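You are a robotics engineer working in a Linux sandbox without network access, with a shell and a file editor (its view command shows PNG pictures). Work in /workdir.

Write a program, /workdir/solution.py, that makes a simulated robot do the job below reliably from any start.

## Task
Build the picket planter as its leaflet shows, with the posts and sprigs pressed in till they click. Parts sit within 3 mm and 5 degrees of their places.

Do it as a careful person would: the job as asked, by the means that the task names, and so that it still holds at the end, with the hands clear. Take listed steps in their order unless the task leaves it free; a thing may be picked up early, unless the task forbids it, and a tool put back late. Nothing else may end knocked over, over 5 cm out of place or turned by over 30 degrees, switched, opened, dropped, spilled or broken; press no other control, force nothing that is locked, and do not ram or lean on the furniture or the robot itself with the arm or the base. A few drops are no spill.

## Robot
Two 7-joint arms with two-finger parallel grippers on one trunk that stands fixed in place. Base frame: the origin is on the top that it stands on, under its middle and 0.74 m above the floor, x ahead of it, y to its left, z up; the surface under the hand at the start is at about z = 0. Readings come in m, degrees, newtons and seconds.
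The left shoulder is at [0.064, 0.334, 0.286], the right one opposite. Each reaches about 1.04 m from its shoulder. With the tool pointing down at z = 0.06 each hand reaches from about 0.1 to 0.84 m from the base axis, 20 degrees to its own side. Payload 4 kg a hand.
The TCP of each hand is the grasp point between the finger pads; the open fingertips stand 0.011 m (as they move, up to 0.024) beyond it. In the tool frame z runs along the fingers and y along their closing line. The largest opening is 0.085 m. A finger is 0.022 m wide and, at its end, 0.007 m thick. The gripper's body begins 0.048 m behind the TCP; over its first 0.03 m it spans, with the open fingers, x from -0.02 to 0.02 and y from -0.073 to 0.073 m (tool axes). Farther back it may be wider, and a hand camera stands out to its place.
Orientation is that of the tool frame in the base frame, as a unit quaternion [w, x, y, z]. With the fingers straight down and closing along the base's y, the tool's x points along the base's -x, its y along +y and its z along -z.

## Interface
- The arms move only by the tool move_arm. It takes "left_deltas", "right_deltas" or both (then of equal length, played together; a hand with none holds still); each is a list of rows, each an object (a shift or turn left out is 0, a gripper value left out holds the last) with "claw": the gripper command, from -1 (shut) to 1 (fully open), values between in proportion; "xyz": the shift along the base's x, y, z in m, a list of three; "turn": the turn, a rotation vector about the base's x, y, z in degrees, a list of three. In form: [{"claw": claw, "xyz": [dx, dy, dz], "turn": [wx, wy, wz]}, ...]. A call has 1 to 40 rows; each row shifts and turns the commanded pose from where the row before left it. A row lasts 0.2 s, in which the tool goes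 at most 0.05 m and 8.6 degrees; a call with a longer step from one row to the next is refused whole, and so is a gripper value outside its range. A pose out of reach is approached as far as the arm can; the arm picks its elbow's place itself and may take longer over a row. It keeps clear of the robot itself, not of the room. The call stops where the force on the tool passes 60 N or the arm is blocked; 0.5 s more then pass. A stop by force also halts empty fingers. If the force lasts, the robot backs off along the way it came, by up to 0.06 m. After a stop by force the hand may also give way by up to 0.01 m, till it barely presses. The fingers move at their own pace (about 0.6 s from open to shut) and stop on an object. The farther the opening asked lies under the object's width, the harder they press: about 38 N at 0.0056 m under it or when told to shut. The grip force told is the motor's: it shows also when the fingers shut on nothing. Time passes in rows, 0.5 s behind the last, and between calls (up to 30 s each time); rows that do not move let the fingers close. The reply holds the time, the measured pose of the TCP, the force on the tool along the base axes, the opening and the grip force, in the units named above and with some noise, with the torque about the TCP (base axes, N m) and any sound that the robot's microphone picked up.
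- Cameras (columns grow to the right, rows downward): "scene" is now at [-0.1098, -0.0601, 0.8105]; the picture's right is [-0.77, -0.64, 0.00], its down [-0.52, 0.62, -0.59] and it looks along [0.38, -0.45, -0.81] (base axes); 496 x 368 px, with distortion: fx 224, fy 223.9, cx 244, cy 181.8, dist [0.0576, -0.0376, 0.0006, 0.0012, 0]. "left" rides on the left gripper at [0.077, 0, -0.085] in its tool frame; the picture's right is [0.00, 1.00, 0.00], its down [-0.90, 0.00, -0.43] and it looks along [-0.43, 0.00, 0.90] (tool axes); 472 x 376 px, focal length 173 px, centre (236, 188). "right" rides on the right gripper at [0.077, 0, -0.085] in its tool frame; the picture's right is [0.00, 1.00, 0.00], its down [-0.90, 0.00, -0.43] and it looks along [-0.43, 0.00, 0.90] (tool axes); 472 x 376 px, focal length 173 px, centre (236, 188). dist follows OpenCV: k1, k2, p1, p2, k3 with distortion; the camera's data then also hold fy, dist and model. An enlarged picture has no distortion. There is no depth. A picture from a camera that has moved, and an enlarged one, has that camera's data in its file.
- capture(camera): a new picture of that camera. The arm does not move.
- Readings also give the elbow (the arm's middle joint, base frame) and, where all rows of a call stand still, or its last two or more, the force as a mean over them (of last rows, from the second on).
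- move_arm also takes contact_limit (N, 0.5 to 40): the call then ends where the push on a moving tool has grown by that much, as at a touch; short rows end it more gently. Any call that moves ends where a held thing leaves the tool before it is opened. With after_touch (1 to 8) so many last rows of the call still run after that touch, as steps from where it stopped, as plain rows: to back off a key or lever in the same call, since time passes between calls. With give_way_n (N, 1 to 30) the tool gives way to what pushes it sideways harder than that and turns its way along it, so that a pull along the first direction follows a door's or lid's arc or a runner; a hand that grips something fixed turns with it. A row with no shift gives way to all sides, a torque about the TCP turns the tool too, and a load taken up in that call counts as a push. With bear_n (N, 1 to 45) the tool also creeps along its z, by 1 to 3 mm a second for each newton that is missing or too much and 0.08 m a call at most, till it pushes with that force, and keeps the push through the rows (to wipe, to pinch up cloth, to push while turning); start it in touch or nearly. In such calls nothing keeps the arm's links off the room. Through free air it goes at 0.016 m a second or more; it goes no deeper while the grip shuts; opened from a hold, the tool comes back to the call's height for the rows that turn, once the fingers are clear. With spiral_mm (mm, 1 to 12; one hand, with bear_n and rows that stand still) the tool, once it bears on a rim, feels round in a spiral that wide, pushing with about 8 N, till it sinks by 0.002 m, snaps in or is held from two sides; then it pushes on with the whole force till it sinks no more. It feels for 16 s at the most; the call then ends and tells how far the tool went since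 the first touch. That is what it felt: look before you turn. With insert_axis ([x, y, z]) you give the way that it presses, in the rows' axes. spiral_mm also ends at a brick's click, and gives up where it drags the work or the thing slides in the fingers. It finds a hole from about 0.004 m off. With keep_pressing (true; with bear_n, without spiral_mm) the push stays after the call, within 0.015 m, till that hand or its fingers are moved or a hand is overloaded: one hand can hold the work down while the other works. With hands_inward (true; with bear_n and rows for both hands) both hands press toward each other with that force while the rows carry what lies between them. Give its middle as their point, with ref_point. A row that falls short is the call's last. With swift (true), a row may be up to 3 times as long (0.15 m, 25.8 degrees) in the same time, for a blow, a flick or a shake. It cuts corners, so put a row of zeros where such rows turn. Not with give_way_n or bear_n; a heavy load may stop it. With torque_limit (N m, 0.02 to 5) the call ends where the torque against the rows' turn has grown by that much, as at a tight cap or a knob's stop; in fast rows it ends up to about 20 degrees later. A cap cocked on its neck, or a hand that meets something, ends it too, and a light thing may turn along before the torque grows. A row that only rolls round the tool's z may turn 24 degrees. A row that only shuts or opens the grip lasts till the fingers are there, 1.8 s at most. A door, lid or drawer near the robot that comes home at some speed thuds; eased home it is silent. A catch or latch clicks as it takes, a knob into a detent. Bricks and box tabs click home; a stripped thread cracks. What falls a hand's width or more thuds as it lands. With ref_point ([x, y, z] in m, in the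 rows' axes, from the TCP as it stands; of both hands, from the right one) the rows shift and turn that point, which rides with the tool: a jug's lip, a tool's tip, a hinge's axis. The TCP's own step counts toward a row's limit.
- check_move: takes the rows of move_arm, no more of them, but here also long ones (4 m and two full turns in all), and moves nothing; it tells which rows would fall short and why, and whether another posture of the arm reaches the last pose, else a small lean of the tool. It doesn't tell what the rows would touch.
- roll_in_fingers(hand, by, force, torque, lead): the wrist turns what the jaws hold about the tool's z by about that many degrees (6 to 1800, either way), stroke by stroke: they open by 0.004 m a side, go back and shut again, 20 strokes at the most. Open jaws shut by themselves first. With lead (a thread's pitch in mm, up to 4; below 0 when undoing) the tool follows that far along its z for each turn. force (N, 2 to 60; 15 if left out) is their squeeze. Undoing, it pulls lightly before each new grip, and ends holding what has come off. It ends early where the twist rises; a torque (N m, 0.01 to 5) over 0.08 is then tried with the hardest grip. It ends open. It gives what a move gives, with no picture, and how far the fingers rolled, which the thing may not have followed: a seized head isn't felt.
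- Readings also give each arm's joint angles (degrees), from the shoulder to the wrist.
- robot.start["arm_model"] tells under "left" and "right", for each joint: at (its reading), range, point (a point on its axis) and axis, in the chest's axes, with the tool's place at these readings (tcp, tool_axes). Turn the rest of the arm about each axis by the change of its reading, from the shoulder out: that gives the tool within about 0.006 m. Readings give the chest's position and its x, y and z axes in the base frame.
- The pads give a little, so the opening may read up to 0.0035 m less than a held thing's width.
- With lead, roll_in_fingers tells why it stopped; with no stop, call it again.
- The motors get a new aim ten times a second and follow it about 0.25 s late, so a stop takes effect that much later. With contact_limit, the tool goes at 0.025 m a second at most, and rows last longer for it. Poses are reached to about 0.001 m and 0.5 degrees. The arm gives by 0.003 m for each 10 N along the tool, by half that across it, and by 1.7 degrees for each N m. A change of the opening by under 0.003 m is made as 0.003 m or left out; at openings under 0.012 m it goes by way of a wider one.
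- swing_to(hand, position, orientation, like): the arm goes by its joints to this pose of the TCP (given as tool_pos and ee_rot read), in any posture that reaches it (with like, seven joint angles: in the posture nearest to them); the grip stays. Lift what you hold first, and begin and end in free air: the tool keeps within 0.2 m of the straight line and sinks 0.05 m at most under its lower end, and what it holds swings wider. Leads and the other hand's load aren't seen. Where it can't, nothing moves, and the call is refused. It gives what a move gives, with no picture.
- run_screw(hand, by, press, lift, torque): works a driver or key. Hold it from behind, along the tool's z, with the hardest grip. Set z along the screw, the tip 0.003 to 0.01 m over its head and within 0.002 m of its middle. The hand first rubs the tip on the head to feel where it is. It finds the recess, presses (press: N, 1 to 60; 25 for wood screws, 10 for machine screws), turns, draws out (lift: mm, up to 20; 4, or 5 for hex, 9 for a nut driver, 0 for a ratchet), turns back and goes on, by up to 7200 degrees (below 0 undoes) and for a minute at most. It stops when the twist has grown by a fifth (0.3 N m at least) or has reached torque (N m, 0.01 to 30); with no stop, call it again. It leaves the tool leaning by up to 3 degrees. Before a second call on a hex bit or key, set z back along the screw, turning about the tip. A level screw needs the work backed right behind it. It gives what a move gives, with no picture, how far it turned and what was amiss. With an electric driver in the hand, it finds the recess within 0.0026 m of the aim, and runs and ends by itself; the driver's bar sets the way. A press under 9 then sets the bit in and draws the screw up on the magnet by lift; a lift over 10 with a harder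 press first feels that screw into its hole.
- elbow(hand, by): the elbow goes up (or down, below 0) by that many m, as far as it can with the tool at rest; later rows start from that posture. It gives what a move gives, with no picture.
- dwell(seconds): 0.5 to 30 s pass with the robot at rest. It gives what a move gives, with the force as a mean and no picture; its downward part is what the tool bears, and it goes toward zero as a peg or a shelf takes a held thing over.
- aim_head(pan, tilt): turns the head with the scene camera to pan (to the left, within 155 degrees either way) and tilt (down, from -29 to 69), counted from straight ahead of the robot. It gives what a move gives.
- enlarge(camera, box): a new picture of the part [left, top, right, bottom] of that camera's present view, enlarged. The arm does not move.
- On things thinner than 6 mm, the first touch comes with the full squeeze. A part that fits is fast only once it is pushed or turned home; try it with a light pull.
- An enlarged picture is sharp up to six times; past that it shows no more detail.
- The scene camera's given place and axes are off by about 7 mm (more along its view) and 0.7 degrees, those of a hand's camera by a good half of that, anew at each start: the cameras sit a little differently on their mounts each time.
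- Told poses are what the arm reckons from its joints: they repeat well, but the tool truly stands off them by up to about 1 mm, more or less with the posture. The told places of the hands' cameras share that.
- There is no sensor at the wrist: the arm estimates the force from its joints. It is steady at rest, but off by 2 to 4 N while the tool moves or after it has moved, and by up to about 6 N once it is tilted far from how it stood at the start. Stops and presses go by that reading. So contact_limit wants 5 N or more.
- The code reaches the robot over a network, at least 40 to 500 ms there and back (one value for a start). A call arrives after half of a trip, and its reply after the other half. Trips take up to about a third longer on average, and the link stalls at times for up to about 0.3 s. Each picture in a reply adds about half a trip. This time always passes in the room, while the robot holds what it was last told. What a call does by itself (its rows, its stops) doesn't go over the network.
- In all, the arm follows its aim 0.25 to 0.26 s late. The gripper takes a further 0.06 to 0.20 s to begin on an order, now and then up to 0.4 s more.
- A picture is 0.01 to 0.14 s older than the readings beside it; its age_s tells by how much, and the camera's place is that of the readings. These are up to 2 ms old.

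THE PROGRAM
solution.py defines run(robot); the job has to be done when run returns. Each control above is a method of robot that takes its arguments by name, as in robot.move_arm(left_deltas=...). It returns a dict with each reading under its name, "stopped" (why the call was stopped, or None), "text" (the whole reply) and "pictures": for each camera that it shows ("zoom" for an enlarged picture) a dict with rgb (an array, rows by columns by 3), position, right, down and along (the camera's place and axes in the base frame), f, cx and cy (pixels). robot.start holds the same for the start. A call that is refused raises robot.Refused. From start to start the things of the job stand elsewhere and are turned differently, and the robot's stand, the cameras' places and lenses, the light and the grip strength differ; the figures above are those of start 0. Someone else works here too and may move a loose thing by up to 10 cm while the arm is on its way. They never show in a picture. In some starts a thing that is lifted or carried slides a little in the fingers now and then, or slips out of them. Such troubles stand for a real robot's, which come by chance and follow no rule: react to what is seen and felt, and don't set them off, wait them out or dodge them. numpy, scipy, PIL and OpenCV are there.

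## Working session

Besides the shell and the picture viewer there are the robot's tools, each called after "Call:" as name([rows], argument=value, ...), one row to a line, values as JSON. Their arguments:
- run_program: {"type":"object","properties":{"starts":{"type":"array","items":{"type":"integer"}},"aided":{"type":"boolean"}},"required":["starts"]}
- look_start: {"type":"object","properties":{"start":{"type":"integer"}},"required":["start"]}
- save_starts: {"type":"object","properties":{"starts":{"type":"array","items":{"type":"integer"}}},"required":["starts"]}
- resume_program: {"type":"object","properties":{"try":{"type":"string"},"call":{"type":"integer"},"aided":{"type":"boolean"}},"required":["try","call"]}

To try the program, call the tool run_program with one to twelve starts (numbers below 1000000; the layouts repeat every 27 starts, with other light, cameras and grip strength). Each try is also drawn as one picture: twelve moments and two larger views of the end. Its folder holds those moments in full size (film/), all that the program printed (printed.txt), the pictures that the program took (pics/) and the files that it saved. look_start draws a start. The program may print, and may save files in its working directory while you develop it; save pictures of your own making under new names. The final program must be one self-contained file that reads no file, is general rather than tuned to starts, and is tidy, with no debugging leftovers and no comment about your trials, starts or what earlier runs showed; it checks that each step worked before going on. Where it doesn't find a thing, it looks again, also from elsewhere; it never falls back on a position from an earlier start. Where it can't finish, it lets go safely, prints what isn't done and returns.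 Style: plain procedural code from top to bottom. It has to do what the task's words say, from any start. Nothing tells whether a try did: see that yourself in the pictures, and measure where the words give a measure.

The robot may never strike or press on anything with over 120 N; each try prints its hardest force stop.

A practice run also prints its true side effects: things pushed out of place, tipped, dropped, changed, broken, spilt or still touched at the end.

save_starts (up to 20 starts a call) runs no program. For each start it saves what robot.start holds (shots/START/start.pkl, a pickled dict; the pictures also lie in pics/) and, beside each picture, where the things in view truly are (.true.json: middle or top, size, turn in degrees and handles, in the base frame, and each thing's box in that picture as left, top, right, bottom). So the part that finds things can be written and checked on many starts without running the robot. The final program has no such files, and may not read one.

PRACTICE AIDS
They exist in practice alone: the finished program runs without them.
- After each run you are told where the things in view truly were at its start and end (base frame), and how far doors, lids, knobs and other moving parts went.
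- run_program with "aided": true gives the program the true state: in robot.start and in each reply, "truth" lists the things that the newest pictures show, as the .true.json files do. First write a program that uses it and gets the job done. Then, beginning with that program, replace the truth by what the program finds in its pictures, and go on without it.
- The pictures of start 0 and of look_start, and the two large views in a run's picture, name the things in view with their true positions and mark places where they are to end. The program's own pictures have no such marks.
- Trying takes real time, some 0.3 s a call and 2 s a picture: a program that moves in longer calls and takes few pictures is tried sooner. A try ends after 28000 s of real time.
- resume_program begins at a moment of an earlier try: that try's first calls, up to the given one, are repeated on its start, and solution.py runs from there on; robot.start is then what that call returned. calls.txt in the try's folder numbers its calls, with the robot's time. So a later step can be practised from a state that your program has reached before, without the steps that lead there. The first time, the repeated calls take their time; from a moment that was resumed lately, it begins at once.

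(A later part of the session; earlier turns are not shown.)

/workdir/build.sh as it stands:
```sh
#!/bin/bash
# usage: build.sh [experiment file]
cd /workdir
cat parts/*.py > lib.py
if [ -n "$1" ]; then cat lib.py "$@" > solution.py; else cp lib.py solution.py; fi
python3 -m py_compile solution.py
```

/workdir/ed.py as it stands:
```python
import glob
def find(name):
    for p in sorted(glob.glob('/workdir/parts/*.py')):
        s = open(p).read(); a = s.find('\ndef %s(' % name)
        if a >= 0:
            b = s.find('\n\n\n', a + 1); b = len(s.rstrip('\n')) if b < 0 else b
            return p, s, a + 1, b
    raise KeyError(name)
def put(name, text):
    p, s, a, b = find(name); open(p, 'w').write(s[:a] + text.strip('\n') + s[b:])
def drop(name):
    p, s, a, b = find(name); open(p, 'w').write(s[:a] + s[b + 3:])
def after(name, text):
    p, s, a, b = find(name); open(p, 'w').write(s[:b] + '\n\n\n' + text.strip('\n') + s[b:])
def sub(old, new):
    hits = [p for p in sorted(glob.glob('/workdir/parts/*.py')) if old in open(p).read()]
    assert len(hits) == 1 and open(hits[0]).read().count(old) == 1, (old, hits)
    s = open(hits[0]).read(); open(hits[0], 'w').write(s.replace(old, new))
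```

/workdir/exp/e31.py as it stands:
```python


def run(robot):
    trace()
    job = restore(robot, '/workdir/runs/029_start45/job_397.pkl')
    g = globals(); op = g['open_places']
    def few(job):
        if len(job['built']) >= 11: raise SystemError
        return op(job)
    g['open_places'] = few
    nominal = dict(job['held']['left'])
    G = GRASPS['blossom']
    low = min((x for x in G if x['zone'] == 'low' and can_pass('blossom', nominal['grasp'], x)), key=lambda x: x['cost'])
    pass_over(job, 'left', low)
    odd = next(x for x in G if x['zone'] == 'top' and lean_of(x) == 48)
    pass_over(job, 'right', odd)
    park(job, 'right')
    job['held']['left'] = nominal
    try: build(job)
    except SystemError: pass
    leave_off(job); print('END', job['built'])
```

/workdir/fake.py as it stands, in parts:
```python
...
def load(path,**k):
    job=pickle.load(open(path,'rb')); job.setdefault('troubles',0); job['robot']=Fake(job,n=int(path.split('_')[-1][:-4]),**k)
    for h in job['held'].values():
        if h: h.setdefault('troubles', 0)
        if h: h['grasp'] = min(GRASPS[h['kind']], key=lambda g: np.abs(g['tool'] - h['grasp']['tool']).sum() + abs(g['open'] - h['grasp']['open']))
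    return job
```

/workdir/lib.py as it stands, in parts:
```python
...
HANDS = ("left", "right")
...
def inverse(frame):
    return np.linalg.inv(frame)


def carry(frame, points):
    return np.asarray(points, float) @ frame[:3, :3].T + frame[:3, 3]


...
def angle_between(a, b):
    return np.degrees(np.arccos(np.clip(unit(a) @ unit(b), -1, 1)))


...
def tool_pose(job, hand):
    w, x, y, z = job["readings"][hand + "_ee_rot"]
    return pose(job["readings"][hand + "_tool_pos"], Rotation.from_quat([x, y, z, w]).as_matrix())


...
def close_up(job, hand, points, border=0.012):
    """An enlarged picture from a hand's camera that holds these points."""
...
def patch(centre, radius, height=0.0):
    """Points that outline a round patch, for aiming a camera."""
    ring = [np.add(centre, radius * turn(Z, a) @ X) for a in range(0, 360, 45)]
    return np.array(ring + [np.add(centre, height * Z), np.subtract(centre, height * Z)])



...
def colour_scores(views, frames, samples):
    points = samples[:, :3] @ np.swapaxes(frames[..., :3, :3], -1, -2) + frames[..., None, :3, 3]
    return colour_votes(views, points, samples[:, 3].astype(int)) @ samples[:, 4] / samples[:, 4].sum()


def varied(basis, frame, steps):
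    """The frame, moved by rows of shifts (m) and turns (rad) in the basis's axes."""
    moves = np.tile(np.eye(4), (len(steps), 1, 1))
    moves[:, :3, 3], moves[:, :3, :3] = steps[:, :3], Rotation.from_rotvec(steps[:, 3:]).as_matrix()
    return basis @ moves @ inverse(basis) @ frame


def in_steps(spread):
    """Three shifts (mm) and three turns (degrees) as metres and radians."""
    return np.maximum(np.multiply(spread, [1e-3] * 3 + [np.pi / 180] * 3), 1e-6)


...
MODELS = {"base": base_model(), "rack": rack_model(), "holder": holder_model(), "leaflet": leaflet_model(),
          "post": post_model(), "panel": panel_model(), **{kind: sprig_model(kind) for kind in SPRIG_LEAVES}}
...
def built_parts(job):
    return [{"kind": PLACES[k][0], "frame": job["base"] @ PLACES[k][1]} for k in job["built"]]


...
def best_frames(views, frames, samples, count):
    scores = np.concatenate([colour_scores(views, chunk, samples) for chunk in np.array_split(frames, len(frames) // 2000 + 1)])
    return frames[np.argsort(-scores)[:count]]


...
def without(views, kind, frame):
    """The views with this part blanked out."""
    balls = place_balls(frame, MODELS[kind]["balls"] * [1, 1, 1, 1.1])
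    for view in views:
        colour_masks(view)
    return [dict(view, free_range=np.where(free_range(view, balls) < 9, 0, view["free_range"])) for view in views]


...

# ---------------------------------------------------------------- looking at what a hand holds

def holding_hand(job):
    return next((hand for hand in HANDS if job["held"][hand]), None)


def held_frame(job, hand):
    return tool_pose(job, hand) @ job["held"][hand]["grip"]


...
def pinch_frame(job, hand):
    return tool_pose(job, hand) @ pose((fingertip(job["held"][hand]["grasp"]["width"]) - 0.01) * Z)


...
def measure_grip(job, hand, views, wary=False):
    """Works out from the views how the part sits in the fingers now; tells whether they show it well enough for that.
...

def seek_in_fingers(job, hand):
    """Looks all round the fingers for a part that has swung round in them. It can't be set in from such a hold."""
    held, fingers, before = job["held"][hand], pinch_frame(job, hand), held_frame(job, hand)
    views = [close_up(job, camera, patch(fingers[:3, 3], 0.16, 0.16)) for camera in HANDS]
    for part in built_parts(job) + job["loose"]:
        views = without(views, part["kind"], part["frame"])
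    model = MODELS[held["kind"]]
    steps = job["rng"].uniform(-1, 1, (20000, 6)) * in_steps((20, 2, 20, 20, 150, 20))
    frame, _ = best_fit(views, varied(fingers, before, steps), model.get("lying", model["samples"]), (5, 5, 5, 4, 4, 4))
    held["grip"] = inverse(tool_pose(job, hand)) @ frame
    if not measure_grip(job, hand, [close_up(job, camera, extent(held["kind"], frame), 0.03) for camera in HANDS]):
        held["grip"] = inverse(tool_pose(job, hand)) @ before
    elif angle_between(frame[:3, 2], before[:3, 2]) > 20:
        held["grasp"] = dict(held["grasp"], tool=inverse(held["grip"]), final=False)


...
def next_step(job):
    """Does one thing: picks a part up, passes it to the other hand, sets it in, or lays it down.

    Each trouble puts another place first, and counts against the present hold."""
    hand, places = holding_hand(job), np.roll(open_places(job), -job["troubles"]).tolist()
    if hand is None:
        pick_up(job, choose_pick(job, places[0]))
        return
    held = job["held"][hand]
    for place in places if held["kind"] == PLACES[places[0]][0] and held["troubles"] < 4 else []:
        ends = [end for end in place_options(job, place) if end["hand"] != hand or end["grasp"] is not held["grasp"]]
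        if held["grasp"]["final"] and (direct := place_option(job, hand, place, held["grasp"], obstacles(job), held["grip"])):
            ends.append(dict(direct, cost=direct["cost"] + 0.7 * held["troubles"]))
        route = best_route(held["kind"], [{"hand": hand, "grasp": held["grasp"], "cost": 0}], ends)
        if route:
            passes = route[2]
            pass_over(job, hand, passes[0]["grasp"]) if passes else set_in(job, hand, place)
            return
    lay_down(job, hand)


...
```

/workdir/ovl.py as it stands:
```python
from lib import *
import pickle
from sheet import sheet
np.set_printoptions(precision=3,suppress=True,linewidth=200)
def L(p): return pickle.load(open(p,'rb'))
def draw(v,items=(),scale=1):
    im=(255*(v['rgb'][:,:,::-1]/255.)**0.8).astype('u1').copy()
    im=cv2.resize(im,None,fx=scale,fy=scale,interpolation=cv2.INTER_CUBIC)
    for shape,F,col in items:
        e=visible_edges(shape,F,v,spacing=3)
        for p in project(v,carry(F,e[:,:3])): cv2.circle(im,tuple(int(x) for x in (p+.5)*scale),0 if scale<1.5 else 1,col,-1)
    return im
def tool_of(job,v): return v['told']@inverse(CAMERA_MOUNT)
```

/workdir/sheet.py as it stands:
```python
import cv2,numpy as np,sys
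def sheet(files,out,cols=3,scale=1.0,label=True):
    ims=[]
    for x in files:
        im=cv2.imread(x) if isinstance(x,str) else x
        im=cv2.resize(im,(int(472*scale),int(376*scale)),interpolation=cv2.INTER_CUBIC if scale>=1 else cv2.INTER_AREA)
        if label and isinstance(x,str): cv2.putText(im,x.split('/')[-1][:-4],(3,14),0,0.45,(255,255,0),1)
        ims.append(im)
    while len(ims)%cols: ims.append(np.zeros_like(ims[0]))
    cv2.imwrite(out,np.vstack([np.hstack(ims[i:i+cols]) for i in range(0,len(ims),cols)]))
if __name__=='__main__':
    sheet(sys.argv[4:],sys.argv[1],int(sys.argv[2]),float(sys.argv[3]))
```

View /workdir/tmp/a.png

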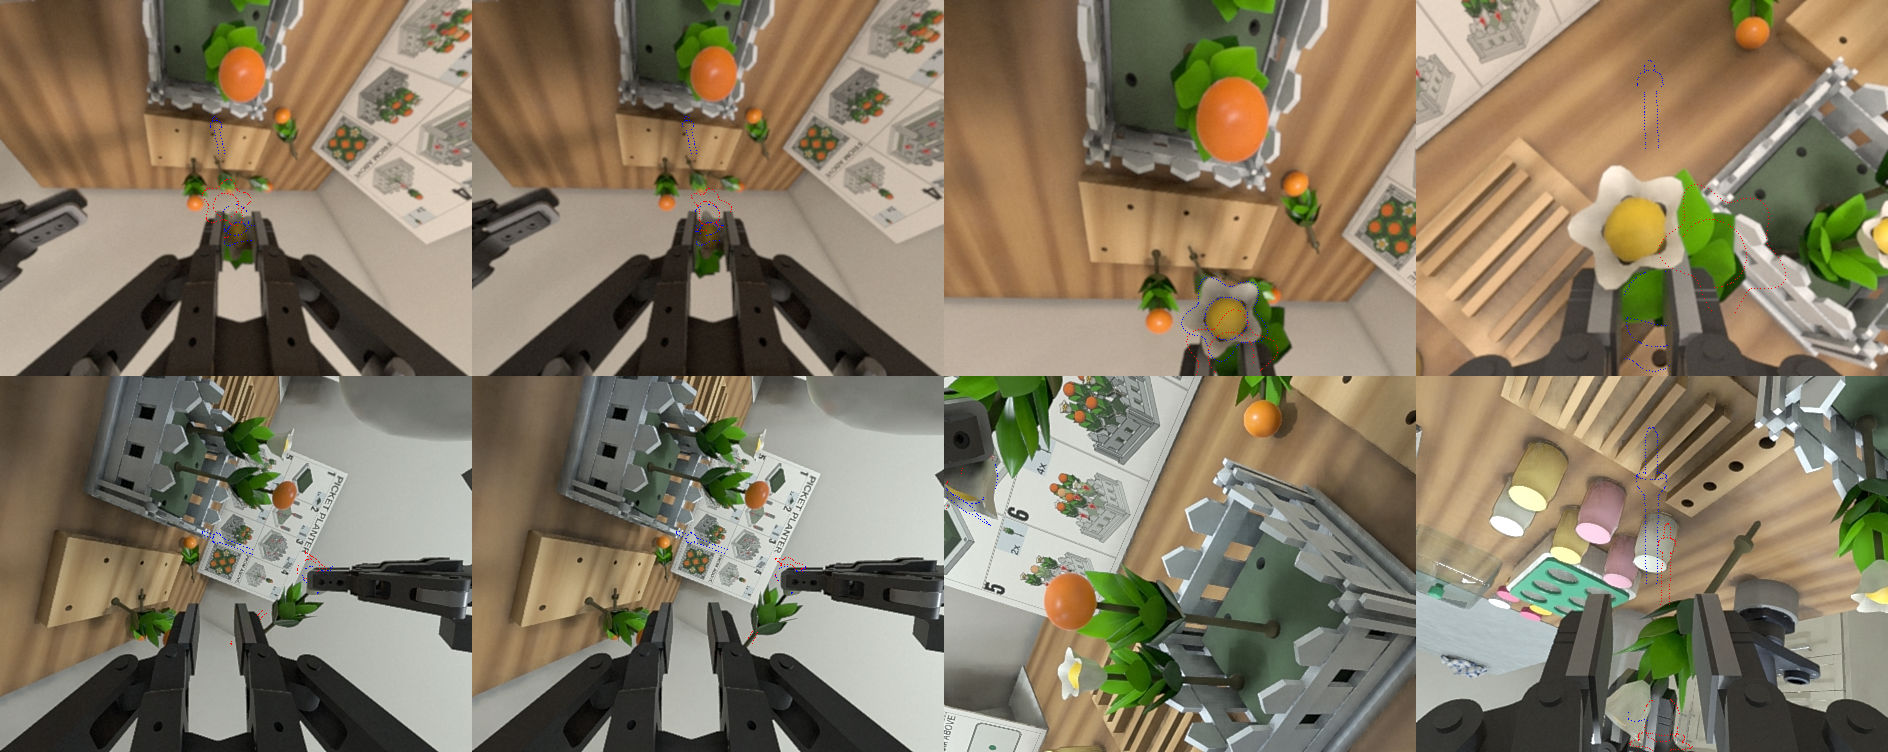

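```bash
cd /workdir && python3 - <<'E'
from ed import *
put('seek_in_fingers', '''
def seek_in_fingers(job, hand):
    """Finds roughly, by its colours, a part that has swung round in the fingers. It can't be set in from such a hold."""
    held, fingers, before = job["held"][hand], pinch_frame(job, hand), held_frame(job, hand)
    views = [close_up(job, camera, patch(fingers[:3, 3], 0.16, 0.16)) for camera in HANDS]
    for part in built_parts(job) + job["loose"]:
        views = without(views, part["kind"], part["frame"])
    samples, frame = MODELS[held["kind"]].get("lying", MODELS[held["kind"]]["samples"]), before
    for spread in ((8, 1, 8, 10, 150, 10), (4, 1, 4, 6, 8, 6), (2, 1, 2, 3, 3, 3)):
        frame = best_frames(views, varied(fingers, frame, job["rng"].uniform(-1, 1, (8000, 6)) * in_steps(spread)), samples, 1)[0]
    if colour_scores(views, frame, samples) > colour_scores(views, before, samples) + 0.15:
        held["grip"] = inverse(tool_pose(job, hand)) @ frame
        if angle_between(frame[:3, 2], before[:3, 2]) > 20:
            held["grasp"] = dict(held["grasp"], tool=inverse(held["grip"]), final=False)
''')
E
./build.sh exp/dev.py
cat > t_seek.py <<'E'
from ovl import *
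from fake import load
import lib,sys
ims=[]
for d,jn,n in (('032_start45',440,437),('032_start45',462,475),('029_start45',397,396),('029_start45',440,439),('029_start45',469,468),('029_start45',491,490)):
    job=load('runs/%s/job_%d.pkl'%(d,jn)); hand=holding_hand(job)
    V=[L('runs/%s/v%d.pkl'%(d,i)) for i in (n,n+1)]
    if jn==462: job['readings']=L('runs/%s/job_478.pkl'%d)['readings']
    it=iter(V); lib.close_up=lambda *a:next(it)
    lib.seek_in_fingers(job,hand)
    t=min((t for t in V[0]['truth'] if 'blossom' in t['name']),key=lambda t:np.linalg.norm(t['centre']-tool_pose(job,hand)[:3,3]))
    e=lambda:(((carry(held_frame(job,hand),[0,0,.0825])-t['centre'])*1000).round(1),angle_between(held_frame(job,hand)[:3,2],Z).round(0))
    print(d,jn,t['tilt'],e(),job['held'][hand]['grasp']['final'],measure_grip(job,hand,V),e())
E
python3 t_seek.py
```

```text
032_start45 440 72 (array([ -7.4,   1.8, -11.4]), np.float64(74.0)) False True (array([-6.5,  0.9, -1. ]), np.float64(72.0))
032_start45 462 80 (array([-14.9,   7.6,  -2.2]), np.float64(89.0)) False True (array([-16.8,   1.8,  -2. ]), np.float64(79.0))
029_start45 397 73 (array([ -9.4, -22.8, -12.5]), np.float64(58.0)) False False (array([ -9.4, -22.8, -12.5]), np.float64(58.0))
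029_start45 440 73 (array([-21.5, -29.6,   5.3]), np.float64(63.0)) False True (array([-21. , -37.5,   1.4]), np.float64(67.0))
029_start45 469 23 (array([-27.7,  41.2,  -1.1]), np.float64(24.0)) False False (array([-27.7,  41.2,  -1.1]), np.float64(24.0))
029_start45 491 39 (array([-36.7,  41.5,  -5.1]), np.float64(27.0)) False False (array([-36.7,  41.5,  -5.1]), np.float64(27.0))
```

```bash
cd /workdir && cat > t_seek.py <<'E'
from ovl import *
from fake import load
import lib,sys
cases=[]
for d,jn,n in (('032_start45',440,437),('032_start45',462,475),('029_start45',397,396),('029_start45',440,439),('029_start45',469,468),('029_start45',491,490)):
    job=load('runs/%s/job_%d.pkl'%(d,jn)); hand=holding_hand(job)
    V=[L('runs/%s/v%d.pkl'%(d,i)) for i in (n,n+1)]
    if jn==462: job['readings']=L('runs/%s/job_478.pkl'%d)['readings']
    t=min((t for t in V[0]['truth'] if 'blossom' in t['name']),key=lambda t:np.linalg.norm(t['centre']-tool_pose(job,hand)[:3,3]))
    for part in built_parts(job) + job["loose"]: V = without(V, part["kind"], part["frame"])
    cases.append((job,hand,V,t))
S=MODELS['blossom']['samples']
for sp in (((8,1,8,30,150,30),(4,1,4,8,8,8),(2,1,2,3,3,3)),((12,1,12,30,150,30),(4,1,4,8,8,8),(2,1,2,3,3,3)),((12,1,12,25,150,25),(4,0,4,8,8,8))):
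  for seed in range(2):
    out=[]
    for job,hand,V,t in cases:
        rng=np.random.default_rng(seed); F=held_frame(job,hand)
        for s in sp: F=best_frames(V,varied(pinch_frame(job,hand),F,rng.uniform(-1,1,(15000,6))*in_steps(s)),S,1)[0]
        out.append('%.0f(%.2f/%.2f)'%(1000*np.linalg.norm(carry(F,[0,0,.0825])-t['centre']),colour_scores(V,F,S),colour_scores(V,held_frame(job,hand),S)))
    print(sp,out)
E
python3 t_seek.py
```

```text
((8, 1, 8, 30, 150, 30), (4, 1, 4, 8, 8, 8), (2, 1, 2, 3, 3, 3)) ['35(0.71/0.14)', '44(0.66/0.13)', '38(0.54/0.09)', '35(0.52/0.22)', '13(0.58/0.21)', '58(0.61/0.17)']
((8, 1, 8, 30, 150, 30), (4, 1, 4, 8, 8, 8), (2, 1, 2, 3, 3, 3)) ['27(0.71/0.14)', '30(0.62/0.13)', '30(0.54/0.09)', '138(0.50/0.22)', '99(0.60/0.21)', '59(0.61/0.17)']
((12, 1, 12, 30, 150, 30), (4, 1, 4, 8, 8, 8), (2, 1, 2, 3, 3, 3)) ['34(0.67/0.14)', '46(0.63/0.13)', '25(0.59/0.09)', '20(0.52/0.22)', '6(0.63/0.21)', '28(0.66/0.17)']
((12, 1, 12, 30, 150, 30), (4, 1, 4, 8, 8, 8), (2, 1, 2, 3, 3, 3)) ['35(0.72/0.14)', '19(0.62/0.13)', '24(0.53/0.09)', '22(0.54/0.22)', '9(0.62/0.21)', '60(0.65/0.17)']
((12, 1, 12, 25, 150, 25), (4, 0, 4, 8, 8, 8)) ['23(0.65/0.14)', '19(0.62/0.13)', '18(0.60/0.09)', '147(0.49/0.22)', '101(0.59/0.21)', '50(0.64/0.17)']
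((12, 1, 12, 25, 150, 25), (4, 0, 4, 8, 8, 8)) ['28(0.61/0.14)', '16(0.62/0.13)', '17(0.57/0.09)', '20(0.53/0.22)', '9(0.58/0.21)', '60(0.61/0.17)']
```

```bash
cd /workdir && python3 - <<'E'
from ed import *
put('seek_in_fingers', '''
def seek_in_fingers(job, hand):
    """Finds roughly, by its colours, a part that has swung round in the fingers; such a hold is given up."""
    held, fingers, before = job["held"][hand], pinch_frame(job, hand), held_frame(job, hand)
    views = [close_up(job, camera, patch(fingers[:3, 3], 0.16, 0.16)) for camera in HANDS]
    for part in built_parts(job) + job["loose"]:
        views = without(views, part["kind"], part["frame"])
    samples, frame = MODELS[held["kind"]].get("lying", MODELS[held["kind"]]["samples"]), before
    for spread in ((12, 1, 12, 25, 150, 25), (4, 0, 4, 8, 8, 8)):
        frame = best_frames(views, varied(fingers, frame, job["rng"].uniform(-1, 1, (30000, 6)) * in_steps(spread)), samples, 1)[0]
    if colour_scores(views, frame, samples) > colour_scores(views, before, samples) + 0.25:
        held.update(grip=inverse(tool_pose(job, hand)) @ frame, troubles=TRIES_PER_HOLD)
''')
sub('held["troubles"] < 4','held["troubles"] < TRIES_PER_HOLD')
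sub('''looking at what a hand holds

''','''looking at what a hand holds

TRIES_PER_HOLD = 4


''')
E
./build.sh exp/dev.py exp/e31.py; sed -n 1,60p runs/029_start32/printed.txt | cut -c1-180 | grep -n -B3 -A12 thud; for s in 29:285 32:293 39:347 41:403; do echo == $s; grep -B4 -A9 "RECOVER #${s#*:}" runs/029_start${s%:*}/printed.txt | cut -c1-150; done
```

```text
1:   #1 swing_to t=3 stopped=- thud
2-  calib 48 max res 2.2
3-STOCK #32 t=56 real=204 base [ 230.9 -480.2    0. ] [90.1  0.   0. ] rack [ 259.8 -269.1    0. ] [5.4 0.  0. ] holder [ 265.9 -660.2    0. ] [0.2 0.  0. ] edge -0.835 missing []
4-      short [  40.4 -551.1   26. ] [-68.8  88.9 177.5]
5-      short [ 113.4 -705.1   25.7] [ 145.5   88.2 -174.9]
6-      blossom [ 191.  -714.7   33.9] [-174.9   84.7 -136.3]
7-      short [ 457.3 -825.4   60.2] [ -97.1   72.  -179.8]
8-      blossom [ 149.8 -684.8   28.9] [  61.6   86.5 -137.8]
9-      tall [ 370.7 -539.1    2.7] [97.9 83.3  0.4]
10-      short [ 366.4 -540.2   24.4] [ 129.4   89.7 -175.6]
11-PICK #32 t=56 real=210 post Rt-20/27 cost 0.8 give 0.000 [ 149.3 -216.2    6. ] [5.4 0.  0. ]
12-  refit #38 post [ 149.3 -214.9    5.8] [ 5.2  0.  -0.3] 0.80 err [0.3 1.3 0.3] tilt 0/0
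13-  one view 0.79
== 29:285
  refit #282 tall [ 490.5 -752.1   61. ] [  38.9   74.8 -167.2] 0.64 err [-11.3   4.7  18.7] tilt 82/105
  refit #285 tall [ 499.8 -760.8   35.8] [  57.6   81.9 -144.5] 0.49 err [-7.1  0.9  7.5] tilt 82/97
  one view 0.25
Trouble: the tall is not where it was.
RECOVER #285 t=564 real=875 left [0.3219, 0.3284, 0.6643] op 0.0853 gf 0 F [1.1, 1.2, -1.7] M [-0.03, -0.08, -0.49] right [0.4217, -0.7658, 0.1303] op
STOCK #297 t=590 real=939 base [ 229.9 -511.4    0. ] [93.1  0.   0. ] rack [ 313.2 -304.7    0. ] [-5.4  0.   0. ] holder [ 317.  -709.9    0. ] [0.1
      blossom [ 238.8 -839.2    3.6] [ 95.2  40.5 -79.9]
      short [ 237.2 -765.2   49. ] [59.9 88.8 28.3]
      tall [ 510.9 -772.     5.9] [-173.4   82.4   -8.9]
      short [ 205.9 -744.7   29.7] [ -1.9  87.  166.4]
      blossom [ 358.2 -499.6    9.1] [14.8 82.7  0. ]
      short [ 572.8 -695.    26.3] [175.3  89.6 -93.9]
      short [ 111.6 -737.1   21.7] [-109.7   89.5 -167.8]
PICK #297 t=590 real=946 tall Rt-48/45 cost 1.6 give 0.000 [ 510.9 -772.     5.9] [-173.4   82.4   -8.9]
== 32:293
PICK #282 t=530 real=860 tall Rt-48/45 cost 1.1 give 0.000 [ 370.7 -539.1    2.7] [97.9 83.3  0.4]
  refit #288 tall [ 369.  -538.3    9. ] [98.  83.7  0.6] 0.52 err [-0.6  1.8  2.8] tilt 82/84
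  refit #293 tall [ 369.  -538.3    9. ] [98.  83.7  0.6] 0.31 err [-63.6  42.8   2.8] tilt 82/84
Trouble: the tall is not where it was.
RECOVER #293 t=563 real=898 left [0.3224, 0.3285, 0.665] op 0.0853 gf 0 F [1.6, -1.0, 0.9] M [0.2, 0.34, 0.11] right [0.339, -0.3072, 0.0952] op 0.044
STOCK #306 t=589 real=970 base [ 231.2 -479.8    0. ] [90.2  0.   0. ] rack [ 260. -268.    0.] [5.3 0.  0. ] holder [ 266.1 -660.1    0. ] [0.2 0.  0
      blossom [ 190.9 -715.1   32.6] [-179.7   84.3 -141.3]
      blossom [ 150.1 -684.4   28.6] [  42.3   87.1 -157. ]
      short [ 113.  -705.2   17.9] [-49.1  88.   -9.9]
      short [ 457.1 -824.2   60.3] [ -90.8   71.1 -173.5]
      tall [ 431.4 -579.2    6. ] [93.8 83.2 -2.6]
      short [ 366.3 -539.1   26. ] [ 128.3   89.3 -176.7]
      short [  39.8 -550.    23.3] [ -43.4   89.8 -157. ]
PICK #306 t=589 real=975 tall Rt-36/45 cost 1.0 give 0.000 [ 431.4 -579.2    6. ] [93.8 83.2 -2.6]
== 39:347
  refit #343 blossom [  69.9 -618.     6.1] [-4.2 61.2 71.7] 0.63 err [-0.2 -0.7  0.6] tilt 82/81
  refit #347 blossom [  70.3 -617.8    7. ] [-3.5 61.  72.7] 0.39 err [  9.  -76.7   1. ] tilt 82/82
  one view 0.05
Trouble: the blossom is not where it was.
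RECOVER #347 t=800 real=1244 left [0.3227, 0.3284, 0.6644] op 0.0227 gf 0 F [-1.0, 2.1, -1.2] M [-0.23, -0.25, -0.32] right [0.106, -0.7726, 0.1121] o
   #357 OFF right [-74.   9.   2.  91.   8.  76. -61.] [ -30.    1.    0.  106.    4.   94. -149.] [ -42.    1.  -13.  106.    4.   94. -150.]
STOCK #360 t=835 real=1325 base [ 281.5 -530.7    0. ] [90.3  0.   0. ] rack [ 359.  -315.1    0. ] [-1.6  0.   0. ] holder [ 315.7 -711.1    0. ] [0.
      short [ 245.6 -676.2    7. ] [0. 0. 0.]
      blossom [  63.2 -543.1    3.5] [-76.1  79.    2.9]
      blossom [ 197.1 -785.6    5.1] [-87.2  66.3 -65.2]
      short [ 160.7 -789.2   24.2] [ -58.9   89.1 -148.2]
      short [  32.4 -579.3   20.9] [55.9 79.6  0.2]
      short [ 449.9 -577.    22.7] [117.9  83.6   9.6]
PICK #360 t=835 real=1329 blossom Rt84/43 cost 2.4 give 0.000 [  63.2 -543.1    3.5] [-76.1  79.    2.9]
== 41:403
PICK #395 t=897 real=1477 blossom Ll75/26 cost 1.7 give 0.000 [ 125.3 -453.4   43.1] [-154.7   77.7  179.7]
  refit #400 blossom [ 119.5 -438.4   44.4] [-150.2   78.  -168. ] 0.37 err [0.5 3.9 9.6] tilt 81/102
  refit #403 blossom [ 119.5 -438.4   44.4] [-150.2   78.  -168. ] 0.28 err [0.5 3.9 9.6] tilt 81/102
Trouble: the blossom is not where it was.
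RECOVER #403 t=926 real=1515 left [0.2027, -0.3865, 0.1066] op 0.0260 gf 0 F [-1.4, 0.6, 1.7] M [0.08, -0.21, 0.16] right [0.322, -0.3285, 0.6643] op 
STOCK #418 t=966 real=1599 base [ 298.2 -119.     0. ] [174.5   0.    0. ] rack [304.   80.8   0. ] [0.4 0.  0. ] holder [ 314.  -310.8    0. ] [0. 0.
      short [ 148.4 -366.6   28.6] [ -76.6   87.7 -165.4]
      short [ 524.9 -331.6   25.2] [ 48.7  89.2 168. ]
      blossom [ 121.3 -453.5    5.8] [97.3 64.4 70.3]
      short [  80.3 -197.2   30.5] [-92.   83.8 174.5]
      short [544.3 -42.3   8.5] [-126.8   84.2    7.5]
PICK #418 t=966 real=1604 blossom Rt-24/43 cost 2.8 give 0.000 [ 121.3 -453.5    5.8] [97.3 64.4 70.3]
  refit #420 blossom [ 122.8 -452.7    5. ] [-42.   65.2 -65.8] 0.70 err [-0.   0.7  1.2] tilt 81/80
  refit #424 blossom [ 122.4 -452.6    5.8] [-53.5  48.7 -75.6] 0.71 err [-0.2  0.5  1.3] tilt 81/81
```

Call:
resume_program(try="029_start45", call=395, aided=true)

```text
start 45: the program ran to its end; ended at 1354 s after 126 calls; force stops 0; side effects: none; picture: runs/033_start45/film.png
truly, at the start (base frame, m): planter base middle [0.245, -0.365, 0.026], turned -90.0 degrees; fence panel middle [0.307, -0.161, 0.053], turned -87.0 degrees; fence panel middle [0.357, -0.159, 0.053], turned -87.0 degrees; fence panel middle [0.407, -0.156, 0.053], turned -87.0 degrees; fence panel middle [0.457, -0.153, 0.053], turned -87.0 degrees; corner post middle [0.249, -0.102, 0.058], turned -87.0 degrees; corner post middle [0.251, -0.144, 0.058], turned -87.0 degrees; corner post middle [0.253, -0.186, 0.058], turned -87.0 degrees; corner post middle [0.256, -0.228, 0.058], turned -87.0 degrees; tall mandarin sprig middle [0.454, -0.41, 0.017], turned -102.0 degrees; blossom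 sprig middle [0.207, -0.663, 0.018], turned 90.0 degrees; blossom sprig middle [0.085, -0.523, 0.027], turned -138.0 degrees; short mandarin sprig middle [0.447, -0.517, 0.025], turned -143.0 degrees; short mandarin sprig middle [0.23, -0.595, 0.086], turned 90.0 degrees; short mandarin sprig middle [0.398, -0.663, 0.025], turned 62.0 degrees; short mandarin sprig middle [0.31, -0.642, 0.029], turned 30.0 degrees
truly, at the end (base frame, m): planter base middle [0.245, -0.364, 0.026], turned -90.0 degrees; fence panel middle [0.244, -0.293, 0.068], turned 0.0 degrees; fence panel middle [0.318, -0.365, 0.068], turned 90.0 degrees; fence panel middle [0.245, -0.437, 0.068], turned 180.0 degrees; fence panel middle [0.173, -0.363, 0.068], turned -90.0 degrees; corner post middle [0.316, -0.437, 0.057], turned 180.0 degrees; corner post middle [0.317, -0.293, 0.057], turned 179.0 degrees; corner post middle [0.173, -0.292, 0.057], turned 180.0 degrees; corner post middle [0.172, -0.436, 0.057], turned -90.0 degrees; tall mandarin sprig middle [0.245, -0.364, 0.13], turned -8.0 degrees; blossom sprig middle [0.244, -0.418, 0.113], turned 148.0 degrees; blossom sprig middle [0.245, -0.31, 0.113], turned 53.0 degrees; short mandarin sprig middle [0.447, -0.517, 0.025], turned -143.0 degrees; short mandarin sprig middle [0.23, -0.595, 0.086], turned 90.0 degrees; short mandarin sprig middle [0.398, -0.663, 0.025], turned 62.0 degrees; short mandarin sprig middle [0.31, -0.642, 0.029], turned 30.0 degrees
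rue share 0.61 op 0.0045 err [ 0.8  0.7 -0.3] tilt 89/89
SET #428 t=1011 real=132 10 Lt-24/43
   #429 swing_to REFUSED it found no way there; nothing moved [ 40.  33.  -4. 104. -93.  46.  14.] [  67.   50.  -13.   46. -135.  -43.    0.]
  grip #436 [-0. -0.  0.] [ 0.  0. -0.] False share 0.00 op 0.0213 err [-21.8  76.3 -56.6] tilt 72/0
  aim [ 245.8 -363.5    0. ] [89.6  0.   0. ] to go [  0.2  19.5 -99.9] [-0.2 -0.  -0. ]
  SEEK
Trouble: the blossom is not as it was in the fingers.
RECOVER #438 t=1030 real=201 left [0.2413, -0.4335, 0.3038] op 0.0213 gf 32 F [-0.9, 0.2, -3.8] M [-0.35, -0.25, 0.03] right [0.0967, -0.4938, 0.2396] op 0.0228 gf 0 F [-1.2, -1.8, -0.6] M [0.03, -0.01, 0.16]
   #439 swing_to REFUSED it found no way there; nothing moved [  78.   58.  -20.   21. -150.  -80.   -6.] [  52.   29.  -13.   39. -100.  -25.   -6.]
   #442 swing_to REFUSED it found no way there; nothing moved [  52.   29.  -13.   39. -100.  -25.   -5.] [ 39.  15. -10.  48. -75.   3.  -6.]
STOCK #464 t=1119 real=364 base [ 244.7 -365.3    0. ] [89.7  0.   0. ] rack [ 358.  -158.2    0. ] [3.8 0.  0. ] holder [ 264.9 -560.8    0. ] [0.2 0.  0. ] edge -0.734 missing []
      short [ 230.  -595.9    7. ] [0. 0. 0.]
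      short [ 273.1 -572.5   35. ] [109.8  85.2 172.4]
      short [ 325.9 -630.9   27.2] [-12.   89.6  11.6]
      short [ 499.3 -575.7   22.5] [-169.2   89.8   59.3]
LAY #464 t=1119 real=364 left
PICK #480 t=1205 real=521 blossom Rt-36/43 cost 1.3 give 0.000 [ 172.1 -197.    16.8] [-105.2  -59.7   86. ]
   #489 OFF right [  -2.  -28.   -0.   75.   -2.   85. -148.] [ 61.   2.   0. 124.   3.  60. -13.] [ 47.   2. -15. 123.   3.  60. -14.]
  refit #491 blossom [ 170.2 -210.3   12.1] [-107.5  -59.4   84.1] 0.43 err [-1.9  0.3 -1.6] tilt 82/87
  refit #496 blossom [ 170.7 -212.8    8. ] [-98.1 -64.1  71.1] 0.59 err [0.8 1.  1.7] tilt 82/82
  one view 0.73
SET #501 t=1279 real=614 10 Rt-36/43
  grip #510 [ 2.3 -5.9  1. ] [ 0.  -0.9 -2.1] True share 0.64 op 0.0207 err [2.4 0.9 0.5] tilt 3/2
  aim [ 245.8 -364.4    0. ] [89.7  0.   0. ] to go [   0.9   19.5 -100.9] [ 0.8 -2.1  0. ]
  grip #514 [ 2.6 -2.   0.2] [ 0.  -0.7 -0.7] True share 0.79 op 0.0276 err [ 0.5 -0.2  0.5] tilt 1/1
  aim [ 245.7 -364.4    0. ] [89.7  0.   0. ] to go [  0.1   0.1 -30. ] [ 0.4 -1.2  0. ]
   creep [-0.1 -0.5 -0.1] [-0.07 -0.29  0.09]
   creep [ 0.  -0.4 -0.1] [0.3  0.08 0.03]
   #517 move_arm t=1338 stopped=stopped in row 18 (right hand): touch snap
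END [0, 1, 2, 3, 4, 5, 6, 7, 8, 9, 10]
```

```bash
cd /workdir && cat parts/10_kin.py; sed -n '1,32p;56,88p;164,220p' parts/20_clear.py; ./build.sh; python3 - <<'E'
import ast,re
s=open('lib.py').read(); t=ast.parse(s)
names=[n.name for n in t.body if isinstance(n,ast.FunctionDef)]
for n in t.body:
    if isinstance(n,ast.Assign):
        for x in ast.walk(n.targets[0]):
            if isinstance(x,ast.Name): names.append(x.id)
print([n for n in names if len(re.findall(r'\b%s\b'%n,s))<2])
L=[len(l) for l in s.split('\n')]; print(len(L),[sum(l>k for l in L) for k in (100,120,130,140,150,160)])
E
python3 -m pyflakes lib.py; python3 -m black --version; python3 -m autopep8 --version
```

```text
# ---------------------------------------------------------------- arm kinematics

def read_arm(model, chest):
    """The arm's model, brought to the posture with all joints at zero. The upper arm is not to lean far back."""
    arm = {"points": np.array(model["point"]) + chest, "axes": unit(model["axis"]),
           "tool": pose(np.array(model["tcp"]) + chest, Rotation.from_matrix(np.array(model["tool_axes"]).T).as_matrix()),
           "low": np.array(model["range"])[:, 0], "high": np.array(model["range"])[:, 1]}
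    tool, points, axes = forward(arm, -np.array([model["at"]]))
    arm.update(tool=tool[0], points=points[0], axes=axes[0])
    arm["low"][1] = -55
    return arm


def forward(arm, joints):
    """Tool poses, joint points and joint axes for rows of joint angles."""
    angles = np.radians(joints)
    count = len(angles)
    rot, shift = np.tile(np.eye(3), (count, 1, 1)), np.zeros((count, 3))
    points, axes = np.empty((count, 7, 3)), np.empty((count, 7, 3))
    sine, versine = np.sin(angles), 1 - np.cos(angles)
    for j, (point, (x, y, z)) in enumerate(zip(arm["points"], arm["axes"])):
        points[:, j], axes[:, j] = rot @ point + shift, rot @ arm["axes"][j]
        cross = np.array([[0, -z, y], [z, 0, -x], [-y, x, 0]])
        rot = rot @ (np.eye(3) + sine[:, j, None, None] * cross + versine[:, j, None, None] * (cross @ cross))
        shift = points[:, j] - rot @ point
    tool = np.tile(np.eye(4), (count, 1, 1))
    tool[:, :3, :3], tool[:, :3, 3] = rot @ arm["tool"][:3, :3], rot @ arm["tool"][:3, 3] + shift
    return tool, points, axes


def settle(arm, joints, targets, rounds=4):
    """The nearest joint angles that give the target poses, and which rows got there."""
    joints = np.array(joints, float)
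    for k in range(rounds + 1):
        tool, points, axes = forward(arm, joints)
        twist = 0.5 * np.cross(tool[:, :3, :3], targets[..., :3, :3], axisa=-2, axisb=-2).sum(-2)
        error = np.hstack([targets[..., :3, 3] - tool[:, :3, 3], 0.3 * twist])
        if k == rounds:
            return joints, np.linalg.norm(error, axis=1) < 4e-4
        slopes = np.concatenate([np.cross(axes, tool[:, None, :3, 3] - points), 0.3 * axes], axis=2)
        weights = np.linalg.solve(slopes.transpose(0, 2, 1) @ slopes + 1e-5 * np.eye(6), error[..., None])
        joints += np.clip(np.degrees(slopes @ weights)[..., 0], -15, 15)


def spin_matrices(axis, angles):
    return Rotation.from_rotvec(np.outer(angles, axis)).as_matrix()


def postures(arm, target, swivels=24):
    """Joint angles that reach a pose: the elbow all round its circle, with both shoulder and wrist flips."""
    points = arm["points"]
    shoulder = np.array([points[0, 0], points[0, 1], points[1, 2]])
    upper, fore = points[3, 2] - points[1, 2], points[5, 2] - points[3, 2]
    span = target[:3, 3] - (arm["tool"][2, 3] - points[5, 2]) * target[:3, 2] - shoulder
    length = np.linalg.norm(span)
    if not upper - fore + 0.1 < length < upper + fore - 0.001:
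        return np.empty((0, 7))
    along = (upper ** 2 - fore ** 2 + length ** 2) / (2 * length)
    frame = axes_along(span, Z)
    around = np.arange(swivels) * 2 * np.pi / swivels
    ring = np.sqrt(upper ** 2 - along ** 2) * np.column_stack([np.cos(around), np.sin(around)])
    elbow = np.column_stack([ring, np.full(swivels, along)]) @ frame.T
    q1, q2 = np.arctan2(elbow[:, 1], elbow[:, 0]), np.arccos(np.clip(elbow[:, 2] / upper, -1, 1))
    rot = spin_matrices(Z, q1) @ spin_matrices(Y, q2)
    forearm = np.einsum("nji,nj->ni", rot, span - elbow)
    q3, q4 = np.arctan2(forearm[:, 1], forearm[:, 0]), np.arccos(np.clip(forearm[:, 2] / fore, -1, 1))
    rot = rot @ spin_matrices(Z, q3) @ spin_matrices(Y, q4)
    wrist = rot.transpose(0, 2, 1) @ target[:3, :3] @ arm["tool"][:3, :3].T
    q5, q6 = np.arctan2(wrist[:, 1, 2], wrist[:, 0, 2]), np.arccos(np.clip(wrist[:, 2, 2], -1, 1))
    q7 = np.arctan2(wrist[:, 2, 1], -wrist[:, 2, 0])
    joints = np.degrees(np.column_stack([q1, q2, q3, q4, q5, q6, q7]))
    joints = np.vstack([joints, joints * [1, 1, 1, 1, 1, -1, 1] + [0, 0, 0, 0, 180, 0, 180]])
    joints = np.vstack([joints, joints * [1, -1, 1, 1, 1, 1, 1] + [180, 0, 180, 0, 0, 0, 0]])
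    joints = (joints * np.sign(arm["axes"].sum(1)) + 180) % 360 - 180
    joints = joints[joint_room(arm, joints) > 0]
    joints, reached = settle(arm, joints, target)
    return joints[reached & (joint_room(arm, joints) > 0)]


def joint_room(arm, joints):
    """Degrees left to the nearest joint limit."""
    return np.minimum(joints - arm["low"], arm["high"] - joints).min(-1)


def elbow_heights(arm, joints):
    return forward(arm, joints)[1][:, 3, 2]


# ---------------------------------------------------------------- keeping clear
# A solid is (frame, half sizes, radius): a box with rounded edges. The robot is a set of balls (x, y, z, radius).

ELBOW_RADIUS = 0.085
LINK_BALLS = [(1, 3, share, 0.06) for share in (0.22, 0.38, 0.54, 0.7, 0.85)] + [(3, 5, 0, ELBOW_RADIUS)] \
    + [(3, 5, share, 0.054) for share in (0.2, 0.4, 0.6, 0.8)] + [(3, 5, 1, 0.062)]
UPPER_ARM = 5
WRIST_BALLS = np.array([[0, 0, -0.255, 0.052], [0, 0, -0.21, 0.044], [0, 0, -0.17, 0.043], [0, 0, -0.135, 0.043],
                        [0, 0, -0.1, 0.043], [0.055, 0.025, -0.153, 0.028], [0.055, -0.025, -0.153, 0.028],
                        [0.077, 0, -0.098, 0.024], [-0.04, 0, -0.103, 0.032]])
JOINT_LEVERS = np.array([0.7, 0.8, 0.45, 0.6, 0.3, 0.4, 0.1])
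FULL_OPENING = 0.085


def box(frame, half, radius=0.0):
    return frame, np.array(half, float), radius


def slab(low, high):
    return box(pose(np.add(low, high) / 2), np.subtract(high, low) / 2)


def rod(start, end, radius):
    span = np.subtract(end, start)
    return box(pose(np.add(start, end) / 2, axes_along(span + 1e-9, X)), (0, 0, np.linalg.norm(span) / 2), radius)


def placed_solids(frame, solids):
    return [(frame @ own, half, radius) for own, half, radius in solids]



def finger_balls(opening):
    """The fingers and their linkage, in the tool frame."""
    half, tip = opening / 2, fingertip(opening)
    balls = [(x, half + 0.0035, tip - 0.0035, 0.0036) for x in (-0.0076, 0, 0.0076)]
    balls += [(x, half + 0.0065, tip - z, 0.0068) for x in (-0.0046, 0.0046) for z in (0.012, 0.02, 0.028, 0.036)]
    pivot, palm = np.array([half + 0.008, tip - 0.043]), np.array([0.013, -0.075])
    balls += [(x, *(pivot + share * (palm - pivot)), 0.008) for x in (-0.011, 0, 0.011) for share in (0, 0.2, 0.4)]
    joint, knuckle = np.array([half + 0.026, tip - 0.051]), np.array([0.056 + 0.2 * half, -0.066 - 0.5 * half])
    balls += [(x, *(joint + share * (knuckle - joint)), 0.009) for x in (-0.006, 0.006) for share in (0, 0.33, 0.67, 1)]
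    balls += [(0, 0.015, -0.068, 0.023)]
    return np.vstack([balls, np.multiply(balls, [1, -1, 1, 1])])


def hand_balls(width):
    return np.vstack([WRIST_BALLS, finger_balls(width)])


def rough_finger_balls(opening):
    half = opening / 2
    return np.array([(0, side * y, z, r) for side in (-1, 1) for y, z, r in
                     ((half + 0.004, 0.006, 0.02), (half + 0.016, -0.025, 0.026), (0.042, -0.065, 0.032))])


def place_balls(frames, balls):
    """Balls given in a frame, for one frame or a stack of them."""
    places = balls[:, :3] @ np.swapaxes(frames[..., :3, :3], -1, -2) + frames[..., None, :3, 3]
    return np.concatenate([places, np.broadcast_to(balls[:, 3:], places.shape[:-1] + (1,))], -1)


def arm_balls(arm, joints, tool_balls):
    tool, points, _ = forward(arm, joints)
    links = np.stack([np.column_stack([points[:, a] + share * (points[:, b] - points[:, a]), np.full(len(tool), r)])
            size = len(other)
            if reach_out(other, grown[-1][0]):
                return shorten(branch(trees[0])[::-1] + branch(trees[1])[1:], free, rng)[1:]
            if len(other) == size:
                break
    return None


def shorten(way, free, rng):
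    for _ in range(12):
        if len(way) > 2:
            k = int(rng.integers(1, len(way) - 1))
            middle = (way[k - 1] + way[k + 1]) / 2
            if free(way[k - 1], way[k + 1]):
                del way[k]
            elif free(way[k - 1], (way[k] + middle) / 2) and free((way[k] + middle) / 2, way[k + 1]):
                way[k] = (way[k] + middle) / 2
    return way


def roomy_posture(arm, near, spread, tool_balls, solids, rng):
    """A posture with much room round it, about `spread` degrees from the given one."""
    joints = np.clip(near + rng.normal(0, spread, (40, 7)), arm["low"] + 12, arm["high"] - 12)
    return joints[(arm_gaps(arm, joints, tool_balls, solids) + 0.05 * elbow_heights(arm, joints)).argmax()]


def tool_line(start, end, spacing=0.02, degrees=5):
    """Tool poses on the straight way from start to end, without the start."""
    shift, spin = end[:3, 3] - start[:3, 3], rotation_between(start[:3, :3], end[:3, :3])
    count = max(1, int(np.ceil(np.linalg.norm(shift) / spacing)), int(np.ceil(np.linalg.norm(spin) / degrees)))
    return [pose(start[:3, 3] + shift * k / count, turn(spin, k / count) @ start[:3, :3]) for k in range(1, count + 1)]


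def rate_postures(arm, poses, solids, tool_balls=np.empty((0, 4))):
    """Postures at the first pose from which the tool can go straight through the others, best first.

    Gives the postures and their merits: 1 where there is ample room to joint limits and obstacles all the way."""
    joints = postures(arm, poses[0])
    first, merit = joints, np.ones(len(joints))
    for target in [poses[0]] + [p for a, b in zip(poses, poses[1:]) for p in tool_line(a, b, 0.045, 12)]:
        if len(joints) == 0:
            break
        before = joints
        joints, reached = settle(arm, joints, target, 3)
        bent = np.minimum((joints[:, 3] - 10) / 15, (arm["high"][3] - joints[:, 3] - 1) / 6)
        limits = np.minimum(joints - arm["low"], arm["high"] - joints)[:, [0, 1, 2, 4, 5, 6]].min(1)
        merit = np.min([merit, bent, (limits - 3) / 12, arm_gaps(arm, joints, tool_balls, solids) / 0.03], 0)
        keep = reached & (merit > 0) & (np.abs(joints - before).max(1) < 30)
        first, joints, merit = first[keep], joints[keep], merit[keep]
    merit = merit - 0.6 * (0.71 - elbow_heights(arm, first))
    order = np.argsort(-merit)
    return first[order], merit[order]

['at_height', 'run']
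2431 [331, 114, 59, 34, 15, 3]
python3.13: No module named pyflakes
python3.13: No module named black
python3.13: No module named autopep8
```

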